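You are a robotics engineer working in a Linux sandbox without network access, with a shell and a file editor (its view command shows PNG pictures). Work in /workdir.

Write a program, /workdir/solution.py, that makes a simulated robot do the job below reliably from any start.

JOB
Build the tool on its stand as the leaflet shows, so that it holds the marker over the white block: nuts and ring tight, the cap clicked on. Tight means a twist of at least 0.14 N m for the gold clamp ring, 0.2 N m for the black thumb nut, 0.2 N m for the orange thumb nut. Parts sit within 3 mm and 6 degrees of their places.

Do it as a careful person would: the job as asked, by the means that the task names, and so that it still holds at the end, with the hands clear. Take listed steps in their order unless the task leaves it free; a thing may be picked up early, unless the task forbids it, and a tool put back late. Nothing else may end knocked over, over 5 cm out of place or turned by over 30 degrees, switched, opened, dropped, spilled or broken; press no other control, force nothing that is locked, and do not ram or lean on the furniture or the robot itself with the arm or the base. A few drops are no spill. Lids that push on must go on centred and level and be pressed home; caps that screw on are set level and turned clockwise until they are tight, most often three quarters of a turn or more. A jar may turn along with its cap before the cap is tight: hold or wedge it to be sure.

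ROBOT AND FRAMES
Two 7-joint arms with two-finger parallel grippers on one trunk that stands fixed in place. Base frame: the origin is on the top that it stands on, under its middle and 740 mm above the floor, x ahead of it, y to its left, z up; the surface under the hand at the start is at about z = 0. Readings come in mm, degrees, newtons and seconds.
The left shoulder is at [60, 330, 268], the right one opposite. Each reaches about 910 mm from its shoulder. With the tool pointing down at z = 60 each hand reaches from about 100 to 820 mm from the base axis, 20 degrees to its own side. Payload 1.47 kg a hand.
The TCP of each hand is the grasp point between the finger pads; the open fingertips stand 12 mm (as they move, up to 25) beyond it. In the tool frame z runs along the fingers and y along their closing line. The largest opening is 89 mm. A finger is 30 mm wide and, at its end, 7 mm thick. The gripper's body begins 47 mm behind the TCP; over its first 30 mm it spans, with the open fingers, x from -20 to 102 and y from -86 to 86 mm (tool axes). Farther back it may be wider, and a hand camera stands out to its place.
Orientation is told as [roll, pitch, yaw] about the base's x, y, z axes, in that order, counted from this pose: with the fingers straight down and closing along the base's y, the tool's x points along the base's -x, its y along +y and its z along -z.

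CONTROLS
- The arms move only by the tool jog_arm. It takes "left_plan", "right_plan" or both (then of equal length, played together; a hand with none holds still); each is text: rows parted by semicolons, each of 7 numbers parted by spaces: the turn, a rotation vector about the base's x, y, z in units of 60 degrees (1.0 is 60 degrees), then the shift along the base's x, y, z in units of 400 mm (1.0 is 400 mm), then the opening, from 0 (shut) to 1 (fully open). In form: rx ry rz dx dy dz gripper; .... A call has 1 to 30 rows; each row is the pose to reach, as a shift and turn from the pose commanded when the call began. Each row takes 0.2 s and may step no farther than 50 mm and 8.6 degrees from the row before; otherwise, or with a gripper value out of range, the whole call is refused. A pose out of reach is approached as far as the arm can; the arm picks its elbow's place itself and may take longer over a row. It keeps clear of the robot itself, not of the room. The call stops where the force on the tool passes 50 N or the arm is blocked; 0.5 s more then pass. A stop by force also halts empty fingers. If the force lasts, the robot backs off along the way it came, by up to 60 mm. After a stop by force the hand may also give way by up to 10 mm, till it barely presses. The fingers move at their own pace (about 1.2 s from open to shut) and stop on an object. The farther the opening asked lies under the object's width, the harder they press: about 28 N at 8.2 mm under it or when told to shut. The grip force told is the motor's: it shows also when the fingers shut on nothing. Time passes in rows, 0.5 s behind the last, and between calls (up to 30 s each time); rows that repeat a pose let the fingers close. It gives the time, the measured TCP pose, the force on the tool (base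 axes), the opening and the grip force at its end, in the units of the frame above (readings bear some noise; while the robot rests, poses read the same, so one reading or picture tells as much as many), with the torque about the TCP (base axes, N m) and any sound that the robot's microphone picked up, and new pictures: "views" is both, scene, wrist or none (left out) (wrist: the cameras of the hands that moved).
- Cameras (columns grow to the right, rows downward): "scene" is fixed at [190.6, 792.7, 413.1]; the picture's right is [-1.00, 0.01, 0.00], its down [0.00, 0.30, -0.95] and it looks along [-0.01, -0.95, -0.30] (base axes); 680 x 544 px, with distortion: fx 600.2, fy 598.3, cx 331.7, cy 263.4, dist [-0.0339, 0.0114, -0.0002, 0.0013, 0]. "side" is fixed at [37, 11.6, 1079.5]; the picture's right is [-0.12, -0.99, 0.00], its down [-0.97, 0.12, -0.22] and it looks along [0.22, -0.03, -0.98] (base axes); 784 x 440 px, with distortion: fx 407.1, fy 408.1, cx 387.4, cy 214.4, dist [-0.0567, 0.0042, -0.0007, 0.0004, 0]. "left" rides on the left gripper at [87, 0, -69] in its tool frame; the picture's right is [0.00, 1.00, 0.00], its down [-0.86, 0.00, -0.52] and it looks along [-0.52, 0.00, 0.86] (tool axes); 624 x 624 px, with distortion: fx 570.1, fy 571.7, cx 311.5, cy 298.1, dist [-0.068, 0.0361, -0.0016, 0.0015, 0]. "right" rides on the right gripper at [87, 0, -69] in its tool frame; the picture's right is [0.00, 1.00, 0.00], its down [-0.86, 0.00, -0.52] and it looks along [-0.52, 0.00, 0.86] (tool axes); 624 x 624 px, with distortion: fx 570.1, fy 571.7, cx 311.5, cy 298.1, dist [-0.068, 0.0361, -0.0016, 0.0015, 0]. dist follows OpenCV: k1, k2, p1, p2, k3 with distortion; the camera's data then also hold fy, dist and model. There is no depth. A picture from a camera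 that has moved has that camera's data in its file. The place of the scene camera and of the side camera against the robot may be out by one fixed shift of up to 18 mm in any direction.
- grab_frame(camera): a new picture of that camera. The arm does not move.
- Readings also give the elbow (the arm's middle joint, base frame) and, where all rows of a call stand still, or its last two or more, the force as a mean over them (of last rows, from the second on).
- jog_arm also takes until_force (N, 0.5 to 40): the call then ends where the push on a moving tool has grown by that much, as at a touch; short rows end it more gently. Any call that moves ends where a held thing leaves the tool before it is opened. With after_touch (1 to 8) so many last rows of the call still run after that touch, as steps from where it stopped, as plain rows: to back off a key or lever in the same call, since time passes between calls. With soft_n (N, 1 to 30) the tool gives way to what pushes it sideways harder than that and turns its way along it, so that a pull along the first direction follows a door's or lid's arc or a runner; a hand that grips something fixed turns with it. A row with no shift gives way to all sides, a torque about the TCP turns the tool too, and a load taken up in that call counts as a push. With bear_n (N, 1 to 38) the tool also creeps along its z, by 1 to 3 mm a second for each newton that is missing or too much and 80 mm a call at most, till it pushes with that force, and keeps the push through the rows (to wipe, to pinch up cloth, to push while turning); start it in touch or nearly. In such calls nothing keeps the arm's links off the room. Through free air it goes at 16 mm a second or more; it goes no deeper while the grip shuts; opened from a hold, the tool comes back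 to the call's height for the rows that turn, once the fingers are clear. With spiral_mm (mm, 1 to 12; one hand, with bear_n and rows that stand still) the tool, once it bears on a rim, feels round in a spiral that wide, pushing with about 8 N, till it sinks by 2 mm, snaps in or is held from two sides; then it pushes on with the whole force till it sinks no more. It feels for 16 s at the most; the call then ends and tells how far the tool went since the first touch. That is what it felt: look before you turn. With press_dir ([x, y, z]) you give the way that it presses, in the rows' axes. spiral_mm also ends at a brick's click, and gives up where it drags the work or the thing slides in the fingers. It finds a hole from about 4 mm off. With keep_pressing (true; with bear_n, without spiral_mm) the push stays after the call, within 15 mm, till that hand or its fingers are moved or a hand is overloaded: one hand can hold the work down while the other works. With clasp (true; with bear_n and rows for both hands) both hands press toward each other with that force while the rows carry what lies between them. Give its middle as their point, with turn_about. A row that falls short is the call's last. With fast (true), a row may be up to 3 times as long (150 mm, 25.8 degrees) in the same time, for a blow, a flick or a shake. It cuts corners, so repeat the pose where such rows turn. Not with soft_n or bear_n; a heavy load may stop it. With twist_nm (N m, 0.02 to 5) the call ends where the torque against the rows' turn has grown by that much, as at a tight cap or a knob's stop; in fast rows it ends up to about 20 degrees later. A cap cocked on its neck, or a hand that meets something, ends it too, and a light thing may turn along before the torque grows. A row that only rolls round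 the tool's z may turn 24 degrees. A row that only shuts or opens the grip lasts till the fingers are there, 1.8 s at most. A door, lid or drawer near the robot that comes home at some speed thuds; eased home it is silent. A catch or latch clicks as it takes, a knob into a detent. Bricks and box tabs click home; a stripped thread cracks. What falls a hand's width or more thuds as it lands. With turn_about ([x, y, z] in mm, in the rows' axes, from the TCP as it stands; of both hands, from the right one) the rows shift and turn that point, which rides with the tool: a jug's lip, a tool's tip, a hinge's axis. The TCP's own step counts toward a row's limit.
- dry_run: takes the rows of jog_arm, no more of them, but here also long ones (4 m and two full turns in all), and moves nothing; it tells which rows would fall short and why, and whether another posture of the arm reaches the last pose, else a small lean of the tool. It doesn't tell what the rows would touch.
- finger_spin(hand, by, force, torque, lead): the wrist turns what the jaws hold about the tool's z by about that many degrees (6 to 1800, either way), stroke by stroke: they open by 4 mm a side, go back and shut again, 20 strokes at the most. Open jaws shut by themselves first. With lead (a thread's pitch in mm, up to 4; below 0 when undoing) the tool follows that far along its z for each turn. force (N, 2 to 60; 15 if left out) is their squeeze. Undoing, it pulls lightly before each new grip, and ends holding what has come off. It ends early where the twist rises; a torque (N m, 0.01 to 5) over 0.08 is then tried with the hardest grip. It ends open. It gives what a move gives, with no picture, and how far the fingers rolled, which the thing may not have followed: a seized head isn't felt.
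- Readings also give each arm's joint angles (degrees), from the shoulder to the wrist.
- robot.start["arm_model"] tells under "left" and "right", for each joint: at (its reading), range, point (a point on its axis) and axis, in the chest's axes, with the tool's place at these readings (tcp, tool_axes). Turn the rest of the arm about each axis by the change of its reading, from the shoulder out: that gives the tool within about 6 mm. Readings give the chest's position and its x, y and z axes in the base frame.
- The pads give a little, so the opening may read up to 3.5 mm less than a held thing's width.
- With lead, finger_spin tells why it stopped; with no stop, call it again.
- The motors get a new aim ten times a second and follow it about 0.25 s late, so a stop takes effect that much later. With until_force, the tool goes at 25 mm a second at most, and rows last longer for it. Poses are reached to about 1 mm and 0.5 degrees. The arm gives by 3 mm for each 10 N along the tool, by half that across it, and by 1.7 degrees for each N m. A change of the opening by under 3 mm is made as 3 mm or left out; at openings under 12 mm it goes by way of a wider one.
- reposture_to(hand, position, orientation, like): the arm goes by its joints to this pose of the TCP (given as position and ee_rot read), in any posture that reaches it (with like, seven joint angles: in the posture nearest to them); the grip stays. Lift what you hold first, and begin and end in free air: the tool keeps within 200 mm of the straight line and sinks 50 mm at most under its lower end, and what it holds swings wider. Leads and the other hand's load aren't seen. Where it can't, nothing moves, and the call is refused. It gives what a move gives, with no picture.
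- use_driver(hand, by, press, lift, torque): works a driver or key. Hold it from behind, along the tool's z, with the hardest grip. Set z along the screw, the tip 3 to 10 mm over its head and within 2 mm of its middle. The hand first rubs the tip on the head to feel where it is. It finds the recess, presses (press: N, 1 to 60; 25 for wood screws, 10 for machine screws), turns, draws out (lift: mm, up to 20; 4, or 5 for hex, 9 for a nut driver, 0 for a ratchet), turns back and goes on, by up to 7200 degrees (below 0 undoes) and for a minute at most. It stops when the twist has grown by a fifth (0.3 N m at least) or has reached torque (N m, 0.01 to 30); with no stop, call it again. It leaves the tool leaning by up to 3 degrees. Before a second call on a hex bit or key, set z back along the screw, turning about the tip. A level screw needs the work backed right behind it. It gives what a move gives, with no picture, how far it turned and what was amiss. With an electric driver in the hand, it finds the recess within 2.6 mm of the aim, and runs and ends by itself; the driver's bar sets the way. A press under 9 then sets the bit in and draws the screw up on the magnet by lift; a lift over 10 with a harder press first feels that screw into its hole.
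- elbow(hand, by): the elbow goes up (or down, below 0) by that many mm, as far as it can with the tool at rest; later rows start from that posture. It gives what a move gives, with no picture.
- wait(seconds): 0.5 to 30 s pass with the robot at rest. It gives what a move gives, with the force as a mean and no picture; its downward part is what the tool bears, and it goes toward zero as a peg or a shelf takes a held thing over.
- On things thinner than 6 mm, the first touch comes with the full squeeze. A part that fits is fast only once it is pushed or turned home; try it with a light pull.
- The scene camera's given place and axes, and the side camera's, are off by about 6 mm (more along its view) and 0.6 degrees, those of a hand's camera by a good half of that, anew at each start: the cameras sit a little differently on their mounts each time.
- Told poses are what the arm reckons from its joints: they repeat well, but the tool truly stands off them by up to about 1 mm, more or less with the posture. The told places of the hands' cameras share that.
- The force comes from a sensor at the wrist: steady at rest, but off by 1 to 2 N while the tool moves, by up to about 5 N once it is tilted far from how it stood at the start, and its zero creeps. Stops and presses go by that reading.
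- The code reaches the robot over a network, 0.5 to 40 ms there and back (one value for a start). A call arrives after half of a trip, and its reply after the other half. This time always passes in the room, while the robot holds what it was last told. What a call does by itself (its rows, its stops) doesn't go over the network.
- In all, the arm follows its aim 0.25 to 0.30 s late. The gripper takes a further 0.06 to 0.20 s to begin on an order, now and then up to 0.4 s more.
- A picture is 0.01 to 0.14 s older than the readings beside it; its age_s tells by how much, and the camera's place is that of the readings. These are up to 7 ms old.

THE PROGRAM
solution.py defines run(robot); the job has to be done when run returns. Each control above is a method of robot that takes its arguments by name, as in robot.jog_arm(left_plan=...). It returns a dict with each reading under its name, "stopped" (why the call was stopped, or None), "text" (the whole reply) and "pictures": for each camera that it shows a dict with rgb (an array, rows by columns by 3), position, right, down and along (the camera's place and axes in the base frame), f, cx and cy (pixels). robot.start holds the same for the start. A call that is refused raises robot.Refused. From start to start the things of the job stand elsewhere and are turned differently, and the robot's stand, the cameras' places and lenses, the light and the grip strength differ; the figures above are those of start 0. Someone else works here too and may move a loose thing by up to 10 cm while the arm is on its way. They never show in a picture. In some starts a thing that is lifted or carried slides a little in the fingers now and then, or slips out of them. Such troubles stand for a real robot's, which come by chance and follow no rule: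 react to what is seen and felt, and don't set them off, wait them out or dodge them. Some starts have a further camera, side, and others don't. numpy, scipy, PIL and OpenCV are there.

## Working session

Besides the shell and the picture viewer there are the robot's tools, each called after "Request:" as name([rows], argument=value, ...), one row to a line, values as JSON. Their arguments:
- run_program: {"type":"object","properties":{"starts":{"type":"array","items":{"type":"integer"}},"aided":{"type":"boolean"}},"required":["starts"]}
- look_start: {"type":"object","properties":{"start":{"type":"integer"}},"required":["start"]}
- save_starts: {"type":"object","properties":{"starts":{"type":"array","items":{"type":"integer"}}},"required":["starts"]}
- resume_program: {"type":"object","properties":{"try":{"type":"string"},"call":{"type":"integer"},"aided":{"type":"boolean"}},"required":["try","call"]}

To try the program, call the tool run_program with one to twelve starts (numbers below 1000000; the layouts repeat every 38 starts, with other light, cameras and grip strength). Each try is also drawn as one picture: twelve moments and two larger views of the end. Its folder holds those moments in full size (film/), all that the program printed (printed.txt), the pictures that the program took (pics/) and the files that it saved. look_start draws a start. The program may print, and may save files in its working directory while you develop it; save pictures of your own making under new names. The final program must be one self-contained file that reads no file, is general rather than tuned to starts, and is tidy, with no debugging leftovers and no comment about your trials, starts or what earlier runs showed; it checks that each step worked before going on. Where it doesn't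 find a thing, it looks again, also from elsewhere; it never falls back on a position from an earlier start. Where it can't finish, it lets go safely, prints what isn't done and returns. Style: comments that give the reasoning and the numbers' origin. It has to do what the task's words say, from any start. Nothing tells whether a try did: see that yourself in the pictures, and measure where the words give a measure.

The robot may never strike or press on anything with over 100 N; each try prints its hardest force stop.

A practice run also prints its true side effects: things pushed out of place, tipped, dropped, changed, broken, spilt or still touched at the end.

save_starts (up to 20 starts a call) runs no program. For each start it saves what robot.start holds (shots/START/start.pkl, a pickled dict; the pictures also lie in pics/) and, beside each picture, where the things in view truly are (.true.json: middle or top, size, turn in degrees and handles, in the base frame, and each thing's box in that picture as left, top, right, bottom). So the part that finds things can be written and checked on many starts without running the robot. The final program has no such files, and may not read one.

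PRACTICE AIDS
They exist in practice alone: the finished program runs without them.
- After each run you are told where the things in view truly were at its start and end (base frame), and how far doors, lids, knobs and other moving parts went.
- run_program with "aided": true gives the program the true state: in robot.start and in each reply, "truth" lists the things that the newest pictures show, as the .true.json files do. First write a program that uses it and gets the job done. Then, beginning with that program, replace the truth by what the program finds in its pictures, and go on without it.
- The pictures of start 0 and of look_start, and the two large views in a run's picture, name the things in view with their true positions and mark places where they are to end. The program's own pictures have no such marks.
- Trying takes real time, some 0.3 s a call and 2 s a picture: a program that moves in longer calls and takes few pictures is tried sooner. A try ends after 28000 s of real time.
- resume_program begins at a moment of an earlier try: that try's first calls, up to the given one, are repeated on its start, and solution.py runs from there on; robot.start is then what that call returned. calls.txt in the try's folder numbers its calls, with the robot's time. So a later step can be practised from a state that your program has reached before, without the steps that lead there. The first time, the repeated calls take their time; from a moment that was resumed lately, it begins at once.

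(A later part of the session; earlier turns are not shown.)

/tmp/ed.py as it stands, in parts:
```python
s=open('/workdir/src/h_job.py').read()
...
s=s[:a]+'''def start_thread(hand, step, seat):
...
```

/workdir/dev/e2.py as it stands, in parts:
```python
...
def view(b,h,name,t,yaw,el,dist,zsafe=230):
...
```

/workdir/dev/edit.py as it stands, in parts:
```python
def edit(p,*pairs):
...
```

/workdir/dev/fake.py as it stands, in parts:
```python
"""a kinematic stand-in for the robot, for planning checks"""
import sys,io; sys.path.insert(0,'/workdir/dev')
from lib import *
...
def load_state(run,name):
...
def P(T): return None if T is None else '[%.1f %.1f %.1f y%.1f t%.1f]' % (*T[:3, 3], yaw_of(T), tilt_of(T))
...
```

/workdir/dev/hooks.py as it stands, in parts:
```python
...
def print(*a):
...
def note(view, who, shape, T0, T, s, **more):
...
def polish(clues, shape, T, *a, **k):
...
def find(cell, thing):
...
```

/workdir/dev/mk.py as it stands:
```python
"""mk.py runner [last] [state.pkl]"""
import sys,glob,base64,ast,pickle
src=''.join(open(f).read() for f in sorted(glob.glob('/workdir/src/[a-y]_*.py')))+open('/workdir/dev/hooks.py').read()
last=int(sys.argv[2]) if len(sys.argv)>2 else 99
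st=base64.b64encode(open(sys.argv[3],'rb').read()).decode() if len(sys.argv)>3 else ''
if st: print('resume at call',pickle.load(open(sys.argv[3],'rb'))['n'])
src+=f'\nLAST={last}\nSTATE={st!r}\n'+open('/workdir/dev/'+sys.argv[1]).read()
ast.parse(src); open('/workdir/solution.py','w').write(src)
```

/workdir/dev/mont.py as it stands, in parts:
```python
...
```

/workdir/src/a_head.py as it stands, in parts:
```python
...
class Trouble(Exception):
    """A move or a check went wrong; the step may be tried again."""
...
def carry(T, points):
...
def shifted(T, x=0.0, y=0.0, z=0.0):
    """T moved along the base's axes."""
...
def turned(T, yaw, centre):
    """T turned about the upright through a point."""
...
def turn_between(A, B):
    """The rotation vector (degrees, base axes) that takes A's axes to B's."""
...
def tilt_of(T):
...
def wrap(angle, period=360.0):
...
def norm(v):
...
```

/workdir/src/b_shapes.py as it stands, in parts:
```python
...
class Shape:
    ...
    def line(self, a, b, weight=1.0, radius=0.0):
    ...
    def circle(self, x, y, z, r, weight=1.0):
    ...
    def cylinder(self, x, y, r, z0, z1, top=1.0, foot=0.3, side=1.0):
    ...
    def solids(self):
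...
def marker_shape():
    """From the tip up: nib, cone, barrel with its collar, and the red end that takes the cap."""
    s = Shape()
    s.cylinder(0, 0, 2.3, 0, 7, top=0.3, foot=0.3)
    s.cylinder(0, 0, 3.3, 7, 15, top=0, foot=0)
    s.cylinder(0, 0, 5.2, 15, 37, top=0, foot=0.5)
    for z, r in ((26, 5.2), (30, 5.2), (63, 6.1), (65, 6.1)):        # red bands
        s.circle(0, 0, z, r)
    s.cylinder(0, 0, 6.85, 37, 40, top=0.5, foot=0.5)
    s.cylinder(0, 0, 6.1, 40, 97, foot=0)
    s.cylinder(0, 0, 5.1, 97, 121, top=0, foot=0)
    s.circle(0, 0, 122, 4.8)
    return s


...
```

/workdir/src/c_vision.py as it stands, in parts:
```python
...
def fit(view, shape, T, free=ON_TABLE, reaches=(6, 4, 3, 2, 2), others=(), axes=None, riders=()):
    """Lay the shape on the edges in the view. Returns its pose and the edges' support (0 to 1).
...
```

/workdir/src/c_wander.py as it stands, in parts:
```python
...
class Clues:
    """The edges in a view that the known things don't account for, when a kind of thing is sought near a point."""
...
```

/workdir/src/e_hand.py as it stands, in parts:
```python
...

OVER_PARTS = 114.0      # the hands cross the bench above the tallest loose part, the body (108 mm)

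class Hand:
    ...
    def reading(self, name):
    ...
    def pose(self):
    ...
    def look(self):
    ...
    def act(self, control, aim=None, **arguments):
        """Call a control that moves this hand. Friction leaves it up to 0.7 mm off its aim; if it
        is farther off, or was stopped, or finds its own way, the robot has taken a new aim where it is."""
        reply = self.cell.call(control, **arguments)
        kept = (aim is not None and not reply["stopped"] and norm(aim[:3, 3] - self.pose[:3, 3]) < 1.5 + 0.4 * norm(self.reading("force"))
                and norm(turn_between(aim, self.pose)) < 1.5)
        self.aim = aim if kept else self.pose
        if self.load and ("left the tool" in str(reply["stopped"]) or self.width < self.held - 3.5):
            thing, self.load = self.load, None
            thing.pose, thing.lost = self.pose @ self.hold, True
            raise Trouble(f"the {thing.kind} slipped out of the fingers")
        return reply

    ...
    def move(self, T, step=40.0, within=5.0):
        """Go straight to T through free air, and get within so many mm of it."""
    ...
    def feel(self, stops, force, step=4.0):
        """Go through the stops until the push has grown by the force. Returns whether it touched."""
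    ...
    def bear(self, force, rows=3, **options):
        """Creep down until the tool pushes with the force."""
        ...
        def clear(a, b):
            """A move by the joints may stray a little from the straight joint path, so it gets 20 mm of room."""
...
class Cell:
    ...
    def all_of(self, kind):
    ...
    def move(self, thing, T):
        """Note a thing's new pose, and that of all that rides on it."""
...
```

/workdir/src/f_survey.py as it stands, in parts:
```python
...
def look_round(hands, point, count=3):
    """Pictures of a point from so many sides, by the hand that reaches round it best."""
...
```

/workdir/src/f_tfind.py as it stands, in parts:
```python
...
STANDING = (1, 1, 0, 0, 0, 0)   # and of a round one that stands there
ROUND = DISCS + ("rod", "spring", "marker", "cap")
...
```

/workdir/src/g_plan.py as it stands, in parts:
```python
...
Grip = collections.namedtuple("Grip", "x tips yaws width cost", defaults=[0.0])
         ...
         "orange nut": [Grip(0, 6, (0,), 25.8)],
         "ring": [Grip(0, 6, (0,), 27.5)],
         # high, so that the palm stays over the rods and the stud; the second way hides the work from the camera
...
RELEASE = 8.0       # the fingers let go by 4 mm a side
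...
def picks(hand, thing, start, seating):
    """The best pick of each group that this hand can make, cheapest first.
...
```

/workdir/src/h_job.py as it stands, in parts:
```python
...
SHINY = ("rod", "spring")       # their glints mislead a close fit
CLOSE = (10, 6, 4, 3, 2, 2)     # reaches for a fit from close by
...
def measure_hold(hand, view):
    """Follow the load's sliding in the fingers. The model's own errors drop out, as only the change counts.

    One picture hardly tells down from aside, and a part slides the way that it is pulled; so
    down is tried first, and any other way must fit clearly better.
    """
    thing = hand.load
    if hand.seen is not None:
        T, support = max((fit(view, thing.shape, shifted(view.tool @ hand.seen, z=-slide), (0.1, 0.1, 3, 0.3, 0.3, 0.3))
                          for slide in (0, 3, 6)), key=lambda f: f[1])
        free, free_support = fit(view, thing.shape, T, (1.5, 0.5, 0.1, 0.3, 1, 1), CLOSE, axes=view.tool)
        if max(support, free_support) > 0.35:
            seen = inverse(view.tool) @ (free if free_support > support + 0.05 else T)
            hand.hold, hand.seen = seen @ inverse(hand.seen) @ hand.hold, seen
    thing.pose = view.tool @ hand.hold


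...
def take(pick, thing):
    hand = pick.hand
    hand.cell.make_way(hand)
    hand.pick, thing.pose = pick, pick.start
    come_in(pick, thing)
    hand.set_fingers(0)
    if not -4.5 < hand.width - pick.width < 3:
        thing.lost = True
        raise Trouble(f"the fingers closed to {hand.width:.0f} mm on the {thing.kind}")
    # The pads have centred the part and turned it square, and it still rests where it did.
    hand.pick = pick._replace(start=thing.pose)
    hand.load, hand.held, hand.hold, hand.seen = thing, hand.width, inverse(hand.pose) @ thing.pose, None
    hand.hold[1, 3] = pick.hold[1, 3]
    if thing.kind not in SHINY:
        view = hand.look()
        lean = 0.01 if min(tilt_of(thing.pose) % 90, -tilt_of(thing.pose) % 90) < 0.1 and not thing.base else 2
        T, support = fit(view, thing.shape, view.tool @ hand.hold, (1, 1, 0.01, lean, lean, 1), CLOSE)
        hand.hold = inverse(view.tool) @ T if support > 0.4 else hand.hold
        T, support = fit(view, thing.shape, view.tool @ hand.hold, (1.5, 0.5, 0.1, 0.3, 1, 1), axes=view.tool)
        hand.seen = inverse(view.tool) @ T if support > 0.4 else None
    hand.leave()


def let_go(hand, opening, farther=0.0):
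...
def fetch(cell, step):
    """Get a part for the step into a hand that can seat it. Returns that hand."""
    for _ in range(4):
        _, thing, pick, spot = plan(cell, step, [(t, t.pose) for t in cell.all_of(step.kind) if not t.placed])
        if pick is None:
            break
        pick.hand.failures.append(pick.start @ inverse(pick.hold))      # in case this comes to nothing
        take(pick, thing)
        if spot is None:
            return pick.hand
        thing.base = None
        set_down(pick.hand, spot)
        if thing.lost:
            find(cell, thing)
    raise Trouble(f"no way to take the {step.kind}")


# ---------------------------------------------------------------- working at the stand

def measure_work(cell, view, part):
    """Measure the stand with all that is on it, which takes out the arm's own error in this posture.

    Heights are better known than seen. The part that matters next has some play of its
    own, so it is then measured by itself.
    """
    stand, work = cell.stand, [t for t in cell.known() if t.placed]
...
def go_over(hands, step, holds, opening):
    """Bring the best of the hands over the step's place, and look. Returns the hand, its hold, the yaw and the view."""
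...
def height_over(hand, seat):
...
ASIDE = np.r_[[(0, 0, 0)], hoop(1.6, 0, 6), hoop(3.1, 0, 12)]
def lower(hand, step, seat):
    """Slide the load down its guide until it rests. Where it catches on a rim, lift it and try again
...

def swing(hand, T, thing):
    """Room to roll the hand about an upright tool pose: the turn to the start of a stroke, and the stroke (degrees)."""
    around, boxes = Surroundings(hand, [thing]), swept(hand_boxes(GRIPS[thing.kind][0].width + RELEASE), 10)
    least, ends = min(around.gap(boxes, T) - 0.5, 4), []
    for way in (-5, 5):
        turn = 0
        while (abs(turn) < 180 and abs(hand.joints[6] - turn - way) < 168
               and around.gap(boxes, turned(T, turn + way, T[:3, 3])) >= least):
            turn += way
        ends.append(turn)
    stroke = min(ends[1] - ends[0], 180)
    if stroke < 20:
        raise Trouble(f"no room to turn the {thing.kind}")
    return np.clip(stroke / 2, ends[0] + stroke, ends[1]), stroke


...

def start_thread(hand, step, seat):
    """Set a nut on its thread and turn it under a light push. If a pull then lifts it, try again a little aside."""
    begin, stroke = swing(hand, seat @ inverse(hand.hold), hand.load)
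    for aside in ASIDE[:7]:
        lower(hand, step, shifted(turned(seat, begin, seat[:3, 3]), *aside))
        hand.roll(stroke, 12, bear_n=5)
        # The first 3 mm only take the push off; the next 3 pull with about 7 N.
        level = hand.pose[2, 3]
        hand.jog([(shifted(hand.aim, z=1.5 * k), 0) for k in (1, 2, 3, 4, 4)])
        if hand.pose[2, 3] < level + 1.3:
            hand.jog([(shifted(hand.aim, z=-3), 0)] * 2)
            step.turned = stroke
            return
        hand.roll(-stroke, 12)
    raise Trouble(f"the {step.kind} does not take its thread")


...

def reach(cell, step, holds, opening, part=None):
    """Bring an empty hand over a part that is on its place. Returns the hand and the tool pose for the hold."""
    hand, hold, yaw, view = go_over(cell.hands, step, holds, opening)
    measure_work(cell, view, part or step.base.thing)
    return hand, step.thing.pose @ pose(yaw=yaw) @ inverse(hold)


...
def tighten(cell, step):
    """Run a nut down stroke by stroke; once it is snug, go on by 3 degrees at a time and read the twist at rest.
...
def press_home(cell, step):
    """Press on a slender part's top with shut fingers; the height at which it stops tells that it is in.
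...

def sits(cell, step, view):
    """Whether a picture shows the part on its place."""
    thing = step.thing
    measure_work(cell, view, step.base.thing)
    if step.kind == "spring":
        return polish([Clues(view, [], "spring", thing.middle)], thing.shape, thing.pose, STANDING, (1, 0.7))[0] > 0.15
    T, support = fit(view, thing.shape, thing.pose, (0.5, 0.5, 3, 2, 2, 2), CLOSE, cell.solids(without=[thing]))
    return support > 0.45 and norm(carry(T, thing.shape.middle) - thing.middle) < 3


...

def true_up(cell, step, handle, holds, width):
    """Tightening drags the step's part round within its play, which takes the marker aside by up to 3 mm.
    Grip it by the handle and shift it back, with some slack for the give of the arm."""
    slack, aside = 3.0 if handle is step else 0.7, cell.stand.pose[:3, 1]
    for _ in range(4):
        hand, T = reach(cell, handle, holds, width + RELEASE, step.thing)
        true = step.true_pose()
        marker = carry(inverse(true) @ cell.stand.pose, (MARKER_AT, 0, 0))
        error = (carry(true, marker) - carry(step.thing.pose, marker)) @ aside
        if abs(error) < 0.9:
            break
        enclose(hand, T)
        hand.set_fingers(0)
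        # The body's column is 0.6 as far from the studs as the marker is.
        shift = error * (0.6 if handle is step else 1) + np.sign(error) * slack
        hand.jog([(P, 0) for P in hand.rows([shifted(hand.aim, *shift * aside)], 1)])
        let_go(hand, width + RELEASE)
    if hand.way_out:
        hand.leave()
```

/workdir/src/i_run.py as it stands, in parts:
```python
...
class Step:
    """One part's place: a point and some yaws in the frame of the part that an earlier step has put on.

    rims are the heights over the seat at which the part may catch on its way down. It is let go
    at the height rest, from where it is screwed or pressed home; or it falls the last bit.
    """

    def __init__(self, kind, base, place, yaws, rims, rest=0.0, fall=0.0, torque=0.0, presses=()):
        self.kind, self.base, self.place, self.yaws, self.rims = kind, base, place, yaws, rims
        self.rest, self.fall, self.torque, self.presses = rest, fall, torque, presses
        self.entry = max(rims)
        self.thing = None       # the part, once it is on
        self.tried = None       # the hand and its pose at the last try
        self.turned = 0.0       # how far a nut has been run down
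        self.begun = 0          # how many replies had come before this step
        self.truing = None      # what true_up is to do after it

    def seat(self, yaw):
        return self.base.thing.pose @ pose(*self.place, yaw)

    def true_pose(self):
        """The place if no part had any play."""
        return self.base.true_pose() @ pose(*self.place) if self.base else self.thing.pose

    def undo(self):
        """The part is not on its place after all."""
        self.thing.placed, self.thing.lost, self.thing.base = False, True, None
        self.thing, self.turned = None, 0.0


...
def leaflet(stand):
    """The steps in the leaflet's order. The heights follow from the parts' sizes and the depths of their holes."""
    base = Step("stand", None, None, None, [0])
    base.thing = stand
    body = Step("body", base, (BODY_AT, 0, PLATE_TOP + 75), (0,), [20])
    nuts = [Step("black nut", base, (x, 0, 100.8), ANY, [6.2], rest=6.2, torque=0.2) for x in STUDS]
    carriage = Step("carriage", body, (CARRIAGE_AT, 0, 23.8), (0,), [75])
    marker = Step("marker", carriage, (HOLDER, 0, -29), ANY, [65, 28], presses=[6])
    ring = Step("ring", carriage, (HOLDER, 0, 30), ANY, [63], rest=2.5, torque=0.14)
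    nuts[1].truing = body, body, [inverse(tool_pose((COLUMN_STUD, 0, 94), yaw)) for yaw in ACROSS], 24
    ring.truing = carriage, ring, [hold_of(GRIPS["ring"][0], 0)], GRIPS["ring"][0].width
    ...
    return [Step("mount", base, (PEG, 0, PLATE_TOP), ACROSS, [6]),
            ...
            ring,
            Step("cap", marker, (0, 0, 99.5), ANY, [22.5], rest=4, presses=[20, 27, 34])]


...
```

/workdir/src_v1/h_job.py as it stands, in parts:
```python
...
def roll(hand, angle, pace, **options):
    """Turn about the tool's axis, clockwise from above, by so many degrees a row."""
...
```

View /workdir/view/a.png

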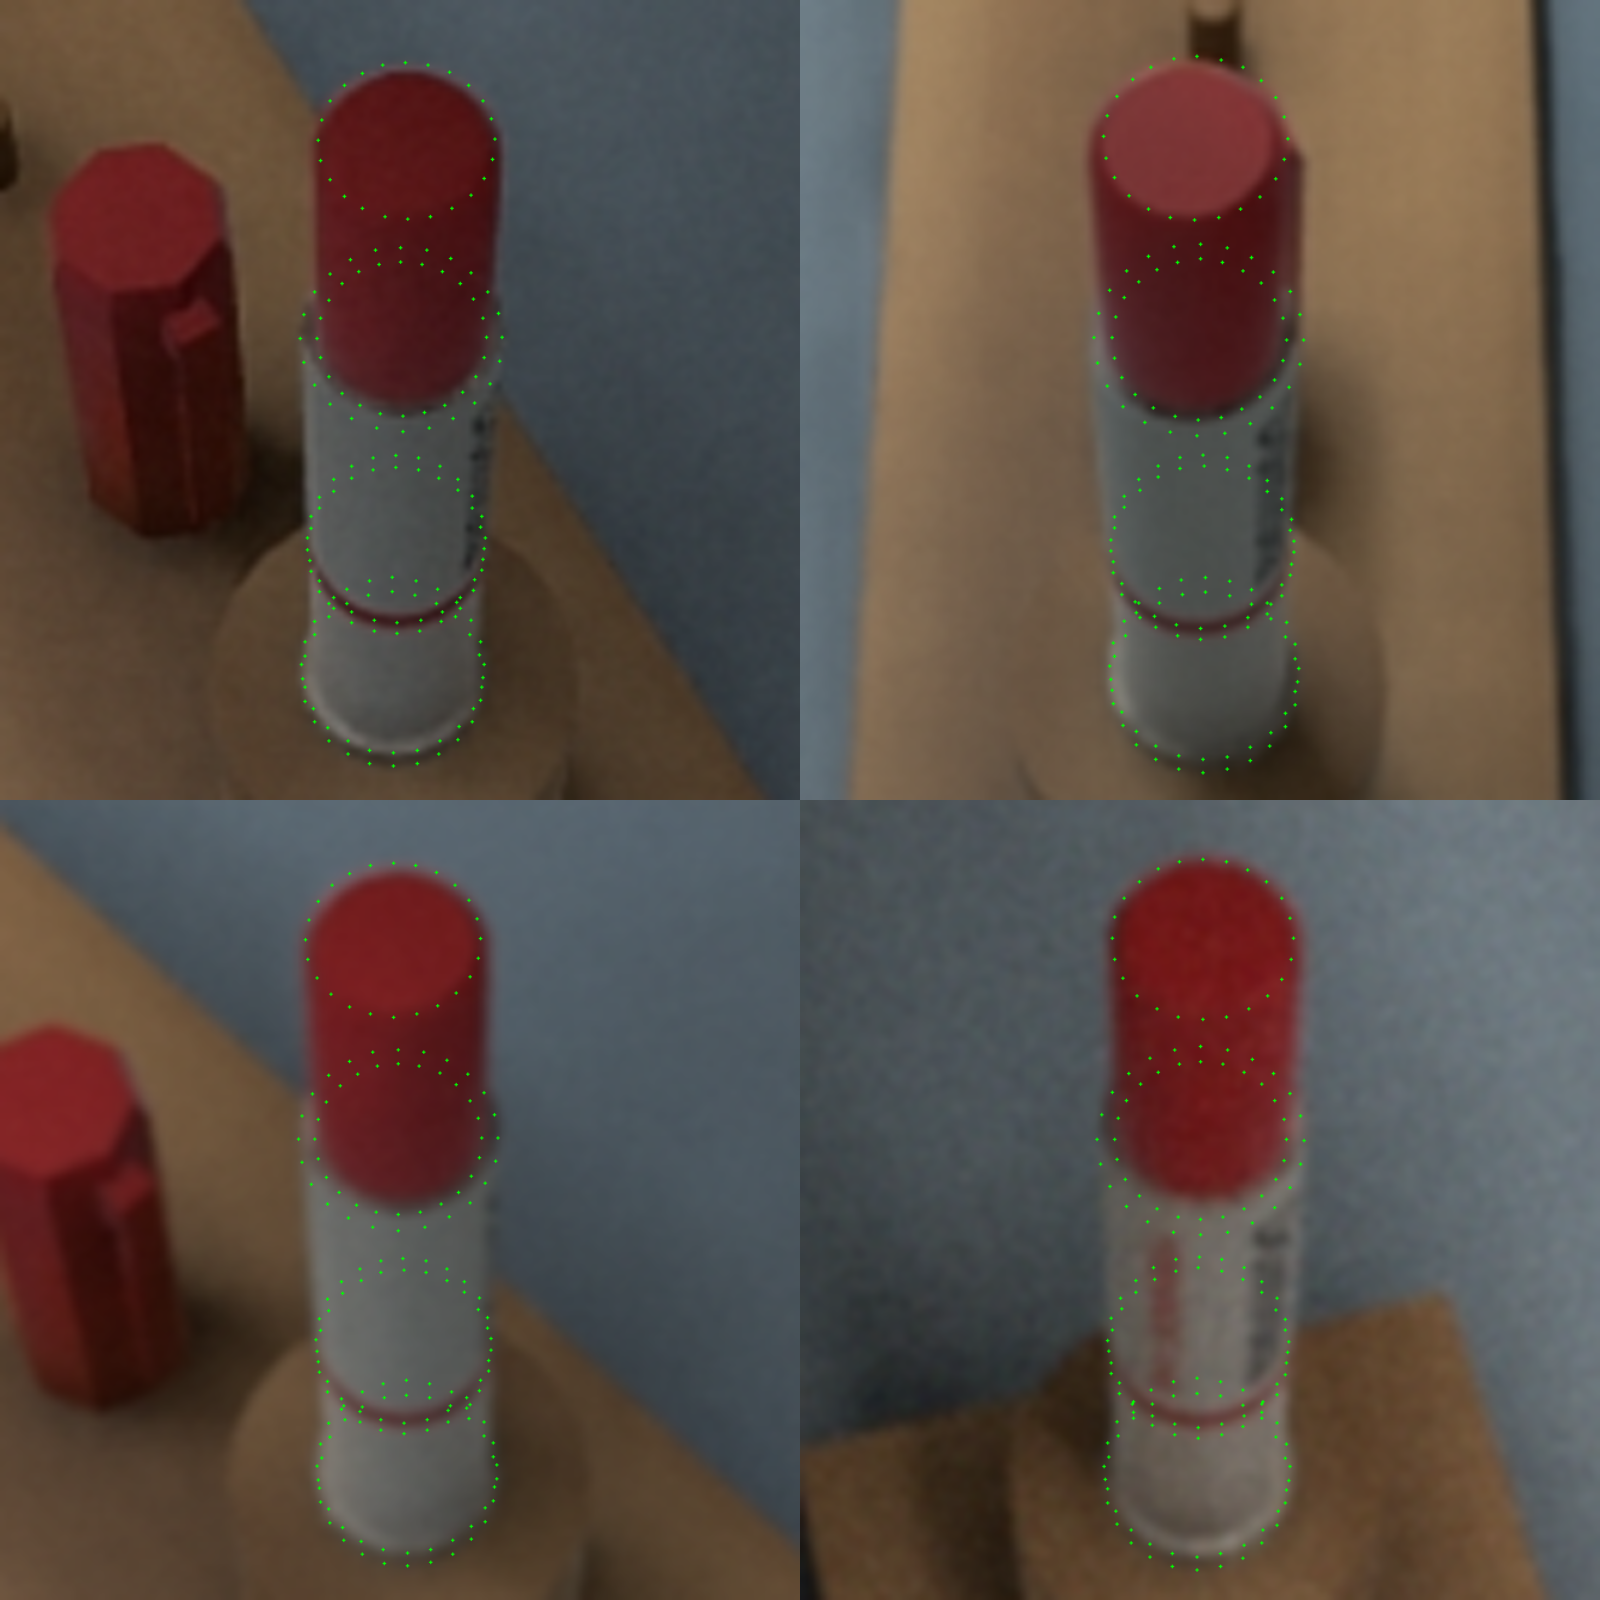

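```bash
cd /workdir; grep -c slipped runs/027*/log.txt; cat > dev/t16.py <<'E'
from fake import *
import time
cell,steps=load_state('027_start0','end')
for t in cell.things: print(t.kind,P(t.pose),t.placed)
step=steps[3]; thing=[t for t in cell.all_of('post') if not t.placed][0]
for hand in cell.hands:
    hand.failures.clear()
    for seating in (True,False):
        ps=picks(hand,thing,thing.pose,seating); print(hand.side,seating,[(round(p.cost,1),p.pitch) for p in ps[:12]])
E
cd dev; python t16.py; cd ..; S=520 C=3 python dev/sf.py 027_start0 141r 143r 145r
```

```text
runs/027_start0/log.txt:3
runs/027_start1/log.txt:0
runs/027_start10/log.txt:1
runs/027_start3/log.txt:0
trunk [0.0 0.0 0.0 y0.0 t0.0] False
stand [290.6 -65.2 -0.0 y-89.9 t0.0] False
corner [603.9 -535.1 0.0 y0.0 t0.0] False
corner [603.9 401.9 0.0 y0.0 t0.0] False
easel [475.6 72.2 0.0 y3.6 t0.0] False
rack [426.1 -330.8 -0.0 y-91.2 t0.0] False
orange nut [160.9 -12.6 0.0 y-15.4 t0.0] False
ring [152.2 -204.2 -0.0 y-2.4 t0.0] False
black nut [397.0 -104.5 0.0 y-13.0 t0.0] False
black nut [382.1 12.3 0.0 y15.6 t0.0] False
plate [243.2 -509.4 -0.0 y-84.0 t0.0] False
body [297.7 251.1 -0.0 y91.1 t0.0] False
post [365.9 22.7 12.4 y76.0 t90.0] False
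post [290.5 49.8 12.0 y-89.9 t0.0] True
carriage [591.0 -249.3 -0.0 y-65.9 t0.0] False
block [290.7 -150.2 36.3 y-89.9 t0.0] True
mount [290.7 -150.2 12.0 y-89.9 t0.0] True
walls [290.9 -65.1 0.0 y0.0 t0.0] False
rod [428.1 -235.8 4.0 y-91.2 t0.0] False
rod [427.3 -275.8 4.0 y-91.2 t0.0] False
spring [426.5 -310.8 20.0 y-91.2 t0.0] False
spring [425.8 -345.8 20.0 y-91.2 t0.0] False
cap [425.0 -380.7 20.0 y-91.2 t0.0] False
marker [424.2 -420.7 23.0 y-91.2 t0.0] False
left True []
left False []
right True []
right False []
```

View /workdir/view/a.png

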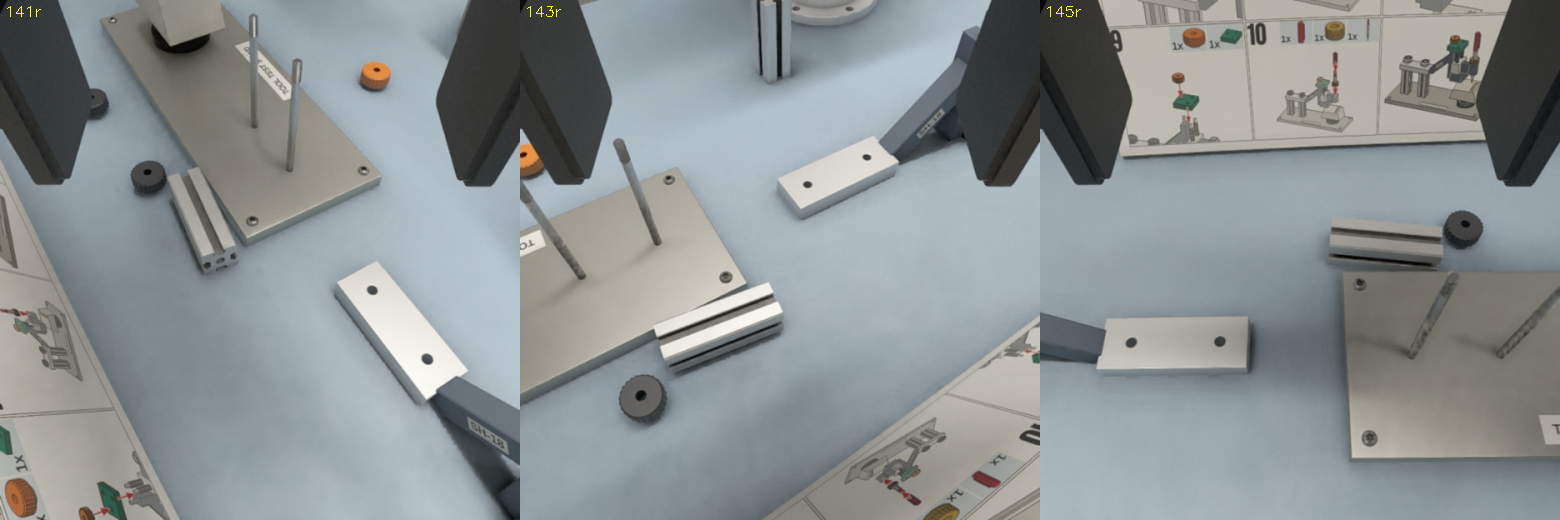

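```bash
cd /workdir; for r in runs/0*; do if [ -f $r/calls.txt ]; then a=$(grep -c "left the tool" $r/log.txt 2>/dev/null); b=$(grep -c "slipped" $r/log.txt 2>/dev/null); c=$(grep -c "^STEP" $r/log.txt 2>/dev/null); echo "$(basename $r) steps=$c left=$a slipped=$b"; fi; done | awk '{printf "%s; ", $0}'; echo; grep -h -B3 "slipped" runs/027_start0/log.txt | cut -c1-250; cat dev/drops.py | head -50
```

```text
003_start0 steps= left= slipped=; 004_start0 steps= left= slipped=; 005_start0 steps= left= slipped=; 006_start0 steps= left= slipped=; 006_start15 steps= left= slipped=; 006_start21 steps= left= slipped=; 006_start23 steps= left= slipped=; 007_start0 steps=1 left=0 slipped=0; 008_start0 steps=1 left=0 slipped=0; 009_start0 steps=5 left=0 slipped=0; 010_start0 steps=0 left=0 slipped=0; 011_start0 steps=6 left=0 slipped=0; 012_start0 steps=0 left=0 slipped=0; 013_start0 steps=4 left=2 slipped=0; 014_start0 steps=0 left=0 slipped=0; 015_start0 steps=0 left=0 slipped=0; 016_start0 steps=1 left=2 slipped=0; 017_start1 steps=4 left=2 slipped=0; 017_start10 steps=8 left=0 slipped=0; 017_start2 steps=1 left=0 slipped=0; 017_start3 steps=1 left=2 slipped=0; 017_start4 steps=5 left=0 slipped=0; 017_start5 steps=7 left=2 slipped=0; 017_start6 steps=1 left=2 slipped=0; 017_start7 steps=3 left=0 slipped=0; 017_start8 steps=1 left=0 slipped=0; 017_start9 steps=1 left=0 slipped=0; 018_start10 steps=8 left=0 slipped=0; 019_start10 steps=2 left=0 slipped=0; 020_start10 steps=3 left=0 slipped=0; 021_start10 steps=0 left=0 slipped=0; 022_start10 steps=0 left=0 slipped=0; 023_start1 steps=0 left=0 slipped=0; 023_start10 steps=0 left=0 slipped=0; 023_start3 steps=0 left=0 slipped=0; 023_start4 steps=0 left=0 slipped=0; 023_start5 steps=0 left=1 slipped=0; 023_start7 steps=0 left=1 slipped=0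; 024_start10 steps=0 left=0 slipped=0; 025_start10 steps=14 left=0 slipped=0; 026_start10 steps=0 left=0 slipped=0; 027_start0 steps=4 left=3 slipped=3; 027_start1 steps=15 left=0 slipped=0; 027_start10 steps=16 left=0 slipped=1; 027_start3 steps=16 left=0 slipped=0; 028_start1 steps=0 left=0 slipped=0; 029_start3 steps=0 left=0 slipped=0; 
    fit take mount sup 0.46 d [-0.93  0.04 -0.  ] [-0.   -0.   -0.45]
    fit take mount sup 0.55 d [0.14 0.13 0.14] [-0.31  1.04 -0.25]
  #50 t139/219 jog r 6  [282.0, -328.5, 138.9] [0.0, -15.1, -176.4] F [0.0, 0.3, 0.1] M [-0.03, -0.01, 0.01] w 14.3 1.9 stopped in row 6 (right hand): the held thing left the tool; the commanded pose is now the measured one
PRINT the mount slipped out of the fingers
--
    fit take mount sup 0.47 d [ 0.03 -0.27 -0.  ] [ 0.   -0.   -0.03]
    fit take mount sup 0.63 d [-0.03 -0.03  0.19] [0.06 0.56 0.04]
  #69 t169/255 jog r 6  [264.9, -329.7, 133.4] [0.1, 0.1, 98.2] F [0.6, 0.0, 0.3] M [0.01, 0.09, 0.0] w 22.4 1.1 stopped in row 5 (right hand): the held thing left the tool; the commanded pose is now the measured one
PRINT the mount slipped out of the fingers
--
  #137 t261/366 jog r 6  [387.5, 149.1, 187.9] [-0.1, 0.0, -131.9] F [0.1, 0.0, -0.3] M [0.01, 0.0, 0.0] w 24.9 27.8
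 > install post
  #138 t263/369 rep r 1  [351.1, 115.7, 208.4] [-0.3, -0.2, 176.1] F [0.0, -0.1, 1.2] M [0.03, -0.01, 0.0] w 0.0 20.0 heard: thud stopped (right hand): the held thing left the tool; the commanded pose is now the measured one
PRINT the post slipped out of the fingers
from lib import *
from mont import mont
def drop(name):
    s,k=name.split('.'); run=f'023_start{s}'; d=pickle.load(open(f'/workdir/runs/{run}/drops.pkl','rb'))[int(k)]
    h=FakeHand(); h.mount=d['mount']; d['views']=[told_view(picture(run,n,''),h) for n in d['looks']]
    return d
def crop(v,c,r,size=200):
    p,depth=v.project(np.array([c],float)); p=p[0]; half=r*v.focal[0]/depth[0]; z=size/(2*half)
    im=(255*(v.rgb[:,:,::-1]/255.)**.8).astype(np.uint8)
    return cv2.rotate(cv2.warpAffine(im,np.array([[z,0,-z*(p[0]-half)],[0,z,-z*(p[1]-half)]]),(size,size),flags=cv2.INTER_CUBIC),cv2.ROTATE_180)
if __name__=='__main__':
    ims=[];lab=[]
    for n in sys.argv[1:]:
        d=drop(n); r=max(d['true']['size'])*.6+12
        for v in d['views'][-2:]: ims.append(crop(v,d['true']['centre'],r)); lab.append(n+' t%d'%d['true']['tilt'])
    mont(ims,'/workdir/view/a.png',8,1,lab)
```

```bash
cd /workdir; nproc; free -g | head -2; cat dev/edit.py; cat > /tmp/ed1.py <<'E'
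import sys; sys.path.insert(0,'/workdir/dev')
from edit import edit
edit('b_shapes.py',
('''    for z, r in ((26, 5.2), (30, 5.2), (63, 6.1), (65, 6.1)):        # red bands
        s.circle(0, 0, z, r)
    s.cylinder(0, 0, 6.85, 37, 40, top=0.5, foot=0.5)
    s.cylinder(0, 0, 6.1, 40, 97, foot=0)
    s.cylinder(0, 0, 5.1, 97, 121, top=0, foot=0)
    s.circle(0, 0, 122, 4.8)
''','''    for z, r in ((26, 5.2), (30, 5.2), (63.5, 6), (65, 6)):          # red bands
        s.circle(0, 0, z, r)
    s.cylinder(0, 0, 6.55, 37, 40, top=0.5, foot=0.5)
    s.cylinder(0, 0, 6, 40, 97, top=0.3, foot=0)
    s.cylinder(0, 0, 5.1, 97.3, 120.5, top=0, foot=1)
    s.circle(0, 0, 121.4, 4.7)
'''))
edit('e_hand.py',
('''OVER_PARTS = 114.0 ''','''GIVE = 0.5              # how far a push leaves the tool behind its aim, in mm for each newton
OVER_PARTS = 114.0 '''),
('''        self.aim = aim if kept else self.pose
''','''        self.aim = aim if kept else shifted(self.pose, z=-GIVE * self.reading("force")[2] * ("bear_n" in arguments))
'''))
edit('g_plan.py',('''"ring": [Grip(0, 6, (0,), 27.5)],''','''"ring": [Grip(0, 2.5, (0,), 27.5)],'''))
edit('h_job.py',
('''(0.1, 0.1, 3, 0.3, 0.3, 0.3))''','''(0.03, 0.03, 3, 0.03, 0.03, 0.03))'''),
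('''        view = hand.look()
        lean = 0.01 if min(tilt_of(thing.pose) % 90, -tilt_of(thing.pose) % 90) < 0.1 and not thing.base else 2
        T, support = fit(view, thing.shape, view.tool @ hand.hold, (1, 1, 0.01, lean, lean, 1), CLOSE)
        hand.hold = inverse(view.tool) @ T if support > 0.4 else hand.hold
        T, support = fit(view, thing.shape, view.tool @ hand.hold, (1.5, 0.5, 0.1, 0.3, 1, 1), axes=view.tool)
''','''        view, others = hand.look(), hand.cell.solids(without=[thing])
        lean = 0.01 if abs(wrap(tilt_of(thing.pose), 90)) < 1 else 2
        T, support = fit(view, thing.shape, view.tool @ hand.hold, (1, 1, 0.01, lean, lean, 1), CLOSE, others)
        hand.hold = inverse(view.tool) @ T if support > 0.4 else hand.hold
        T, support = fit(view, thing.shape, view.tool @ hand.hold, (1.5, 0.5, 0.1, 0.3, 1, 1), others=others, axes=view.tool)
'''))
E
python /tmp/ed1.py; grep -n "def lower" -A24 src/h_job.py | head -3
```

```text
2
               total        used        free      shared  buff/cache   available
Mem:               3           0           3           0           0           3
def edit(p,*pairs):
    p='/workdir/src/'+p if '/' not in p else p
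    s=open(p).read()
    for a,b in pairs:
        assert s.count(a)==1,(s.count(a),a)
        s=s.replace(a,b)
    open(p,'w').write(s)
153:def lower(hand, step, seat):
154-    """Slide the load down its guide until it rests. Where it catches on a rim, lift it and try again
155-    a little aside; where it sticks on the way, let the guide draw the hand into line."""
```

```bash
cd /workdir; cat > /tmp/ed2.py <<'E'
import sys,re; sys.path.insert(0,'/workdir/dev')
from edit import edit
s=open('/workdir/src/h_job.py').read()
a=s.index('def lower('); b=s.index('def swing(')
s=s[:a]+'''def lower(hand, step, seat, height):
    """Slide the load down its guide from a height until it rests.

    Where it catches on a rim, it is lifted and tried again a little aside. At a narrows, the hand
    feels round for the way in. Where it sticks in between, the guide draws the hand into line.
    """
    def at(height):
        return shifted(seat, *ASIDE[catches]) @ pose(z=height) @ inverse(hand.hold)

    def near(marks, height):
        return any(abs(height - mark) <= 4.5 for mark in marks)

    rest, catches, jams = step.rest + step.fall, 0, 0
    # A rod or spring may have slid unseen in the fingers, and a nut has yet to find its thread.
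    low_enough = rest + (7 if step.kind in SHINY else 4.5 if step.torque else 2.5)
    while catches < len(ASIDE) and jams < 5:
        hand.move(at(height + 3), within=np.inf)
        # A stop comes 0.3 s late, so the rows are short wherever a touch is likely.
        heights = np.arange(rest - (0 if step.fall else 4.4), height + 2, 1.25)[::-1]
        hand.feel([at(h) for h in heights if near((*step.rims, *step.narrows, rest), h)], 6, step=40)
        height = height_over(hand, seat)
        if height > low_enough:
            measure_hold(hand, hand.look())
            if near(step.rims, height):
                catches += 1
            elif near(step.narrows, height):
                hand.bear(8, 2, spiral_mm=2.5)
                catches, jams = 0, jams + 1
            else:
                hand.bear(10, 4, soft_n=2)
                seat, catches, jams = shifted(seat, *(hand.pose @ hand.hold - seat)[:2, 3]), 0, jams + 1
            height = height_over(hand, seat)
        if height <= low_enough:
            return
    raise Trouble(f"the {step.kind} does not go in")


'''+s[b:]
a=s.index('def start_thread('); b=s.index('def reach(')
s=s[:a]+'''def start_thread(hand, step, seat, height):
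    """Set a nut on its thread and turn it under a light push, until it holds against a pull."""
    begin, stroke = swing(hand, seat @ inverse(hand.hold), hand.load)
    seat, zero = turned(seat, begin, seat[:3, 3]), hand.reading("force")[2]
    for again in range(5):
        lower(hand, step, seat, height)
        if again or height_over(hand, seat) > step.rest + 1.3:
            hand.bear(8, 2, spiral_mm=3)
        hand.roll(stroke, 12, bear_n=5)
        level, height = hand.pose, height_over(hand, seat)
        # A stud holds back at once; the ring's holder rides on the springs and takes the longer lift.
        for lift in (2.5, 6):
            hand.move(shifted(level, z=lift), 2, np.inf)
            if zero - hand.reading("force")[2] > 2:
                hand.move(level)
                step.turned = stroke
                return
        hand.roll(-stroke, 12)
    raise Trouble(f"the {step.kind} does not take its thread")


def install(hand, step):
    """Put the load on its place and let go."""
    opening = hand.pick.width + RELEASE
    _, _, yaw, view = go_over([hand], step, [hand.hold], opening)
    measure_hold(hand, view)
    measure_work(hand.cell, view, step.base.thing)
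    (start_thread if step.torque else lower)(hand, step, step.seat(yaw), step.entry + 7)
    step.note(hand.load, yaw)
    let_go(hand, opening, 20)


'''+s[b:]
a=s.index('def sits('); b=s.index('def true_up(')
s=s[:a]+'''def sits(cell, step, view, height=0.0):
    """Whether a picture shows the part on its place, or so much higher."""
    measure_work(cell, view, step.base.thing)
    shape, T = step.thing.shape, shifted(step.thing.pose, z=height)
    if step.kind == "spring":
        return polish([Clues(view, [], "spring", T[:3, 3])], shape, T, STANDING, (1, 0.7))[0] > 0.15
    seen, support = fit(view, shape, T, (0.5, 0.5, 3, 2, 2, 2), CLOSE, cell.solids(without=[step.thing]))
    return support > 0.45 and norm(carry(seen, shape.middle) - carry(T, shape.middle)) < 3


def check(cell, step):
    """Look at the part from where the hand is; if that leaves a doubt, from three more sides."""
    hand = step.tried[0]
    if not (sits(cell, step, hand.look()) or any(sits(cell, step, view) for view in look_round([hand], step.thing.middle))):
        step.undo()
        raise Trouble(f"the {step.kind} does not show on its place")


def stayed(cell, step, thing):
    """Whether a part that was lost over its place has ended up on it."""
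    if step.thing or thing.kind != step.kind or norm(thing.pose[:2, 3] - step.seat(0)[:2, 3]) > 10:
        return False
    step.note(thing, min(step.yaws, key=lambda yaw: norm(turn_between(step.seat(yaw), thing.pose))))
    views = look_round(cell.hands, thing.middle)
    if max(sum(sits(cell, step, view, height) for view in views) for height in {0, step.rest}) <= len(views) / 2:
        step.undo()
    return thing.placed


'''+s[b:]
open('/workdir/src/h_job.py','w').write(s)
edit('i_run.py',
('''    rims are the heights over the seat at which the part may catch on its way down. It is let go
    at the height rest, from where it is screwed or pressed home; or it falls the last bit.
    """

    def __init__(self, kind, base, place, yaws, rims, rest=0.0, fall=0.0, torque=0.0, presses=()):
        self.kind, self.base, self.place, self.yaws, self.rims = kind, base, place, yaws, rims
        self.rest, self.fall, self.torque, self.presses = rest, fall, torque, presses
        self.entry = max(rims)
''','''    rims are the heights over the seat at which the part may catch on its way down, and narrows
    those with under 0.7 mm of play. It is let go at the height rest, from where it is screwed
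    or pressed home; or it falls the last bit.
    """

    def __init__(self, kind, base, place, yaws, rims, narrows=(), rest=0.0, fall=0.0, torque=0.0, presses=()):
        self.kind, self.base, self.place, self.yaws = kind, base, place, yaws
        self.rims, self.narrows, self.entry = rims, narrows, max([*rims, *narrows])
        self.rest, self.fall, self.torque, self.presses = rest, fall, torque, presses
'''),
('''    def undo(self):''','''    def note(self, thing, yaw):
        """The part is on its place."""
        thing.pose, thing.base = self.seat(0 if thing.kind in ROUND else yaw), self.base.thing
        thing.placed, thing.lost, self.thing = True, False, thing

    def undo(self):'''),
('''ANY, [65, 28], presses=[6])''','''ANY, [65], [28], presses=[6])'''),
('''ANY, [63], rest=2.5, torque=0.14)''','''ANY, [56], [32, 5.5], rest=2.5, torque=0.14)'''),
('''ANY, [22.5], rest=4,''','''ANY, [], [22], rest=4,'''),
('''            if thing.lost:
                find(cell, thing)
        step.tried = None
        try:
            if not step.thing:
                install(fetch(cell, step), step)
            if step.torque:
                tighten(cell, step)
            if step.presses:
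                press_home(cell, step)
            else:
                check(cell, step)
''','''            if thing.lost and not stayed(cell, step, thing):
                find(cell, thing)
        step.tried = None
        try:
            if not step.thing:
                install(fetch(cell, step), step)
            if step.torque:
                tighten(cell, step)
            if step.presses:
                press_home(cell, step)
            elif step.tried:
                check(cell, step)
'''))
E
python /tmp/ed2.py; python dev/mk.py r1.py 99 runs/027_start3/state_15.pkl
```

```text
resume at call 1102
```

Request:
resume_program(try="027_start3", call=1102)

```text
start 3: the program ran to its end; ended at 1900 s after 107 calls; force stops 0; side effects: none; picture: runs/030_start3/film.png
truly, at the start (base frame, mm): block mount middle [338.0, -277.0, 17.0], turned -33.0 degrees; white sample block middle [199.0, -356.0, 21.0], turned 41.0 degrees; profile post middle [190.0, 302.0, 38.0], turned -99.0 degrees; profile post middle [266.0, 385.0, 38.0], turned -95.0 degrees; tool body middle [389.0, 226.0, 54.0], turned 93.0 degrees; guide rod middle [443.0, -138.0, 52.0], turned -90.0 degrees; coil spring middle [445.0, -212.0, 37.0], turned -90.0 degrees; guide rod middle [443.0, -178.0, 52.0], turned -90.0 degrees; coil spring middle [445.0, -247.0, 37.0], turned -90.0 degrees; marker carriage middle [434.0, 39.0, 18.0], turned -138.0 degrees; green spring plate middle [193.0, -175.0, 6.0], turned 167.0 degrees; tracing marker middle [445.0, -322.0, 84.0], turned -90.0 degrees; black thumb nut middle [479.0, 263.0, 8.0], turned -34.0 degrees; black thumb nut middle [401.0, -77.0, 8.0], turned 95.0 degrees; orange thumb nut middle [329.0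, 447.0, 8.0], turned -49.0 degrees; gold clamp ring middle [251.0, -496.0, 8.0], turned 58.0 degrees
truly, at the end (base frame, mm): block mount middle [290.0, -50.0, 29.0], turned -90.0 degrees; white sample block middle [290.0, -50.0, 57.0], turned -90.0 degrees; profile post middle [290.0, 96.0, 49.0], turned 180.0 degrees; profile post middle [290.0, 150.0, 49.0], turned 0.0 degrees; tool body middle [290.0, 66.0, 141.0], turned -90.0 degrees; coil spring middle [276.0, -12.0, 158.0], turned 88.0 degrees; coil spring middle [304.0, -12.0, 158.0], turned 128.0 degrees; marker carriage middle [290.0, -38.0, 129.0], turned -90.0 degrees; green spring plate middle [289.0, -3.0, 182.0], turned -90.0 degrees; black thumb nut middle [290.0, 150.0, 108.0], turned 108.0 degrees; black thumb nut middle [290.0, 95.0, 108.0], turned 49.0 degrees; orange thumb nut middle [290.0, 8.0, 195.0], turned -52.0 degrees; red pen cap middle [290.0, -63.0, 206.0], turned -89.0 degrees
#1207 built
```

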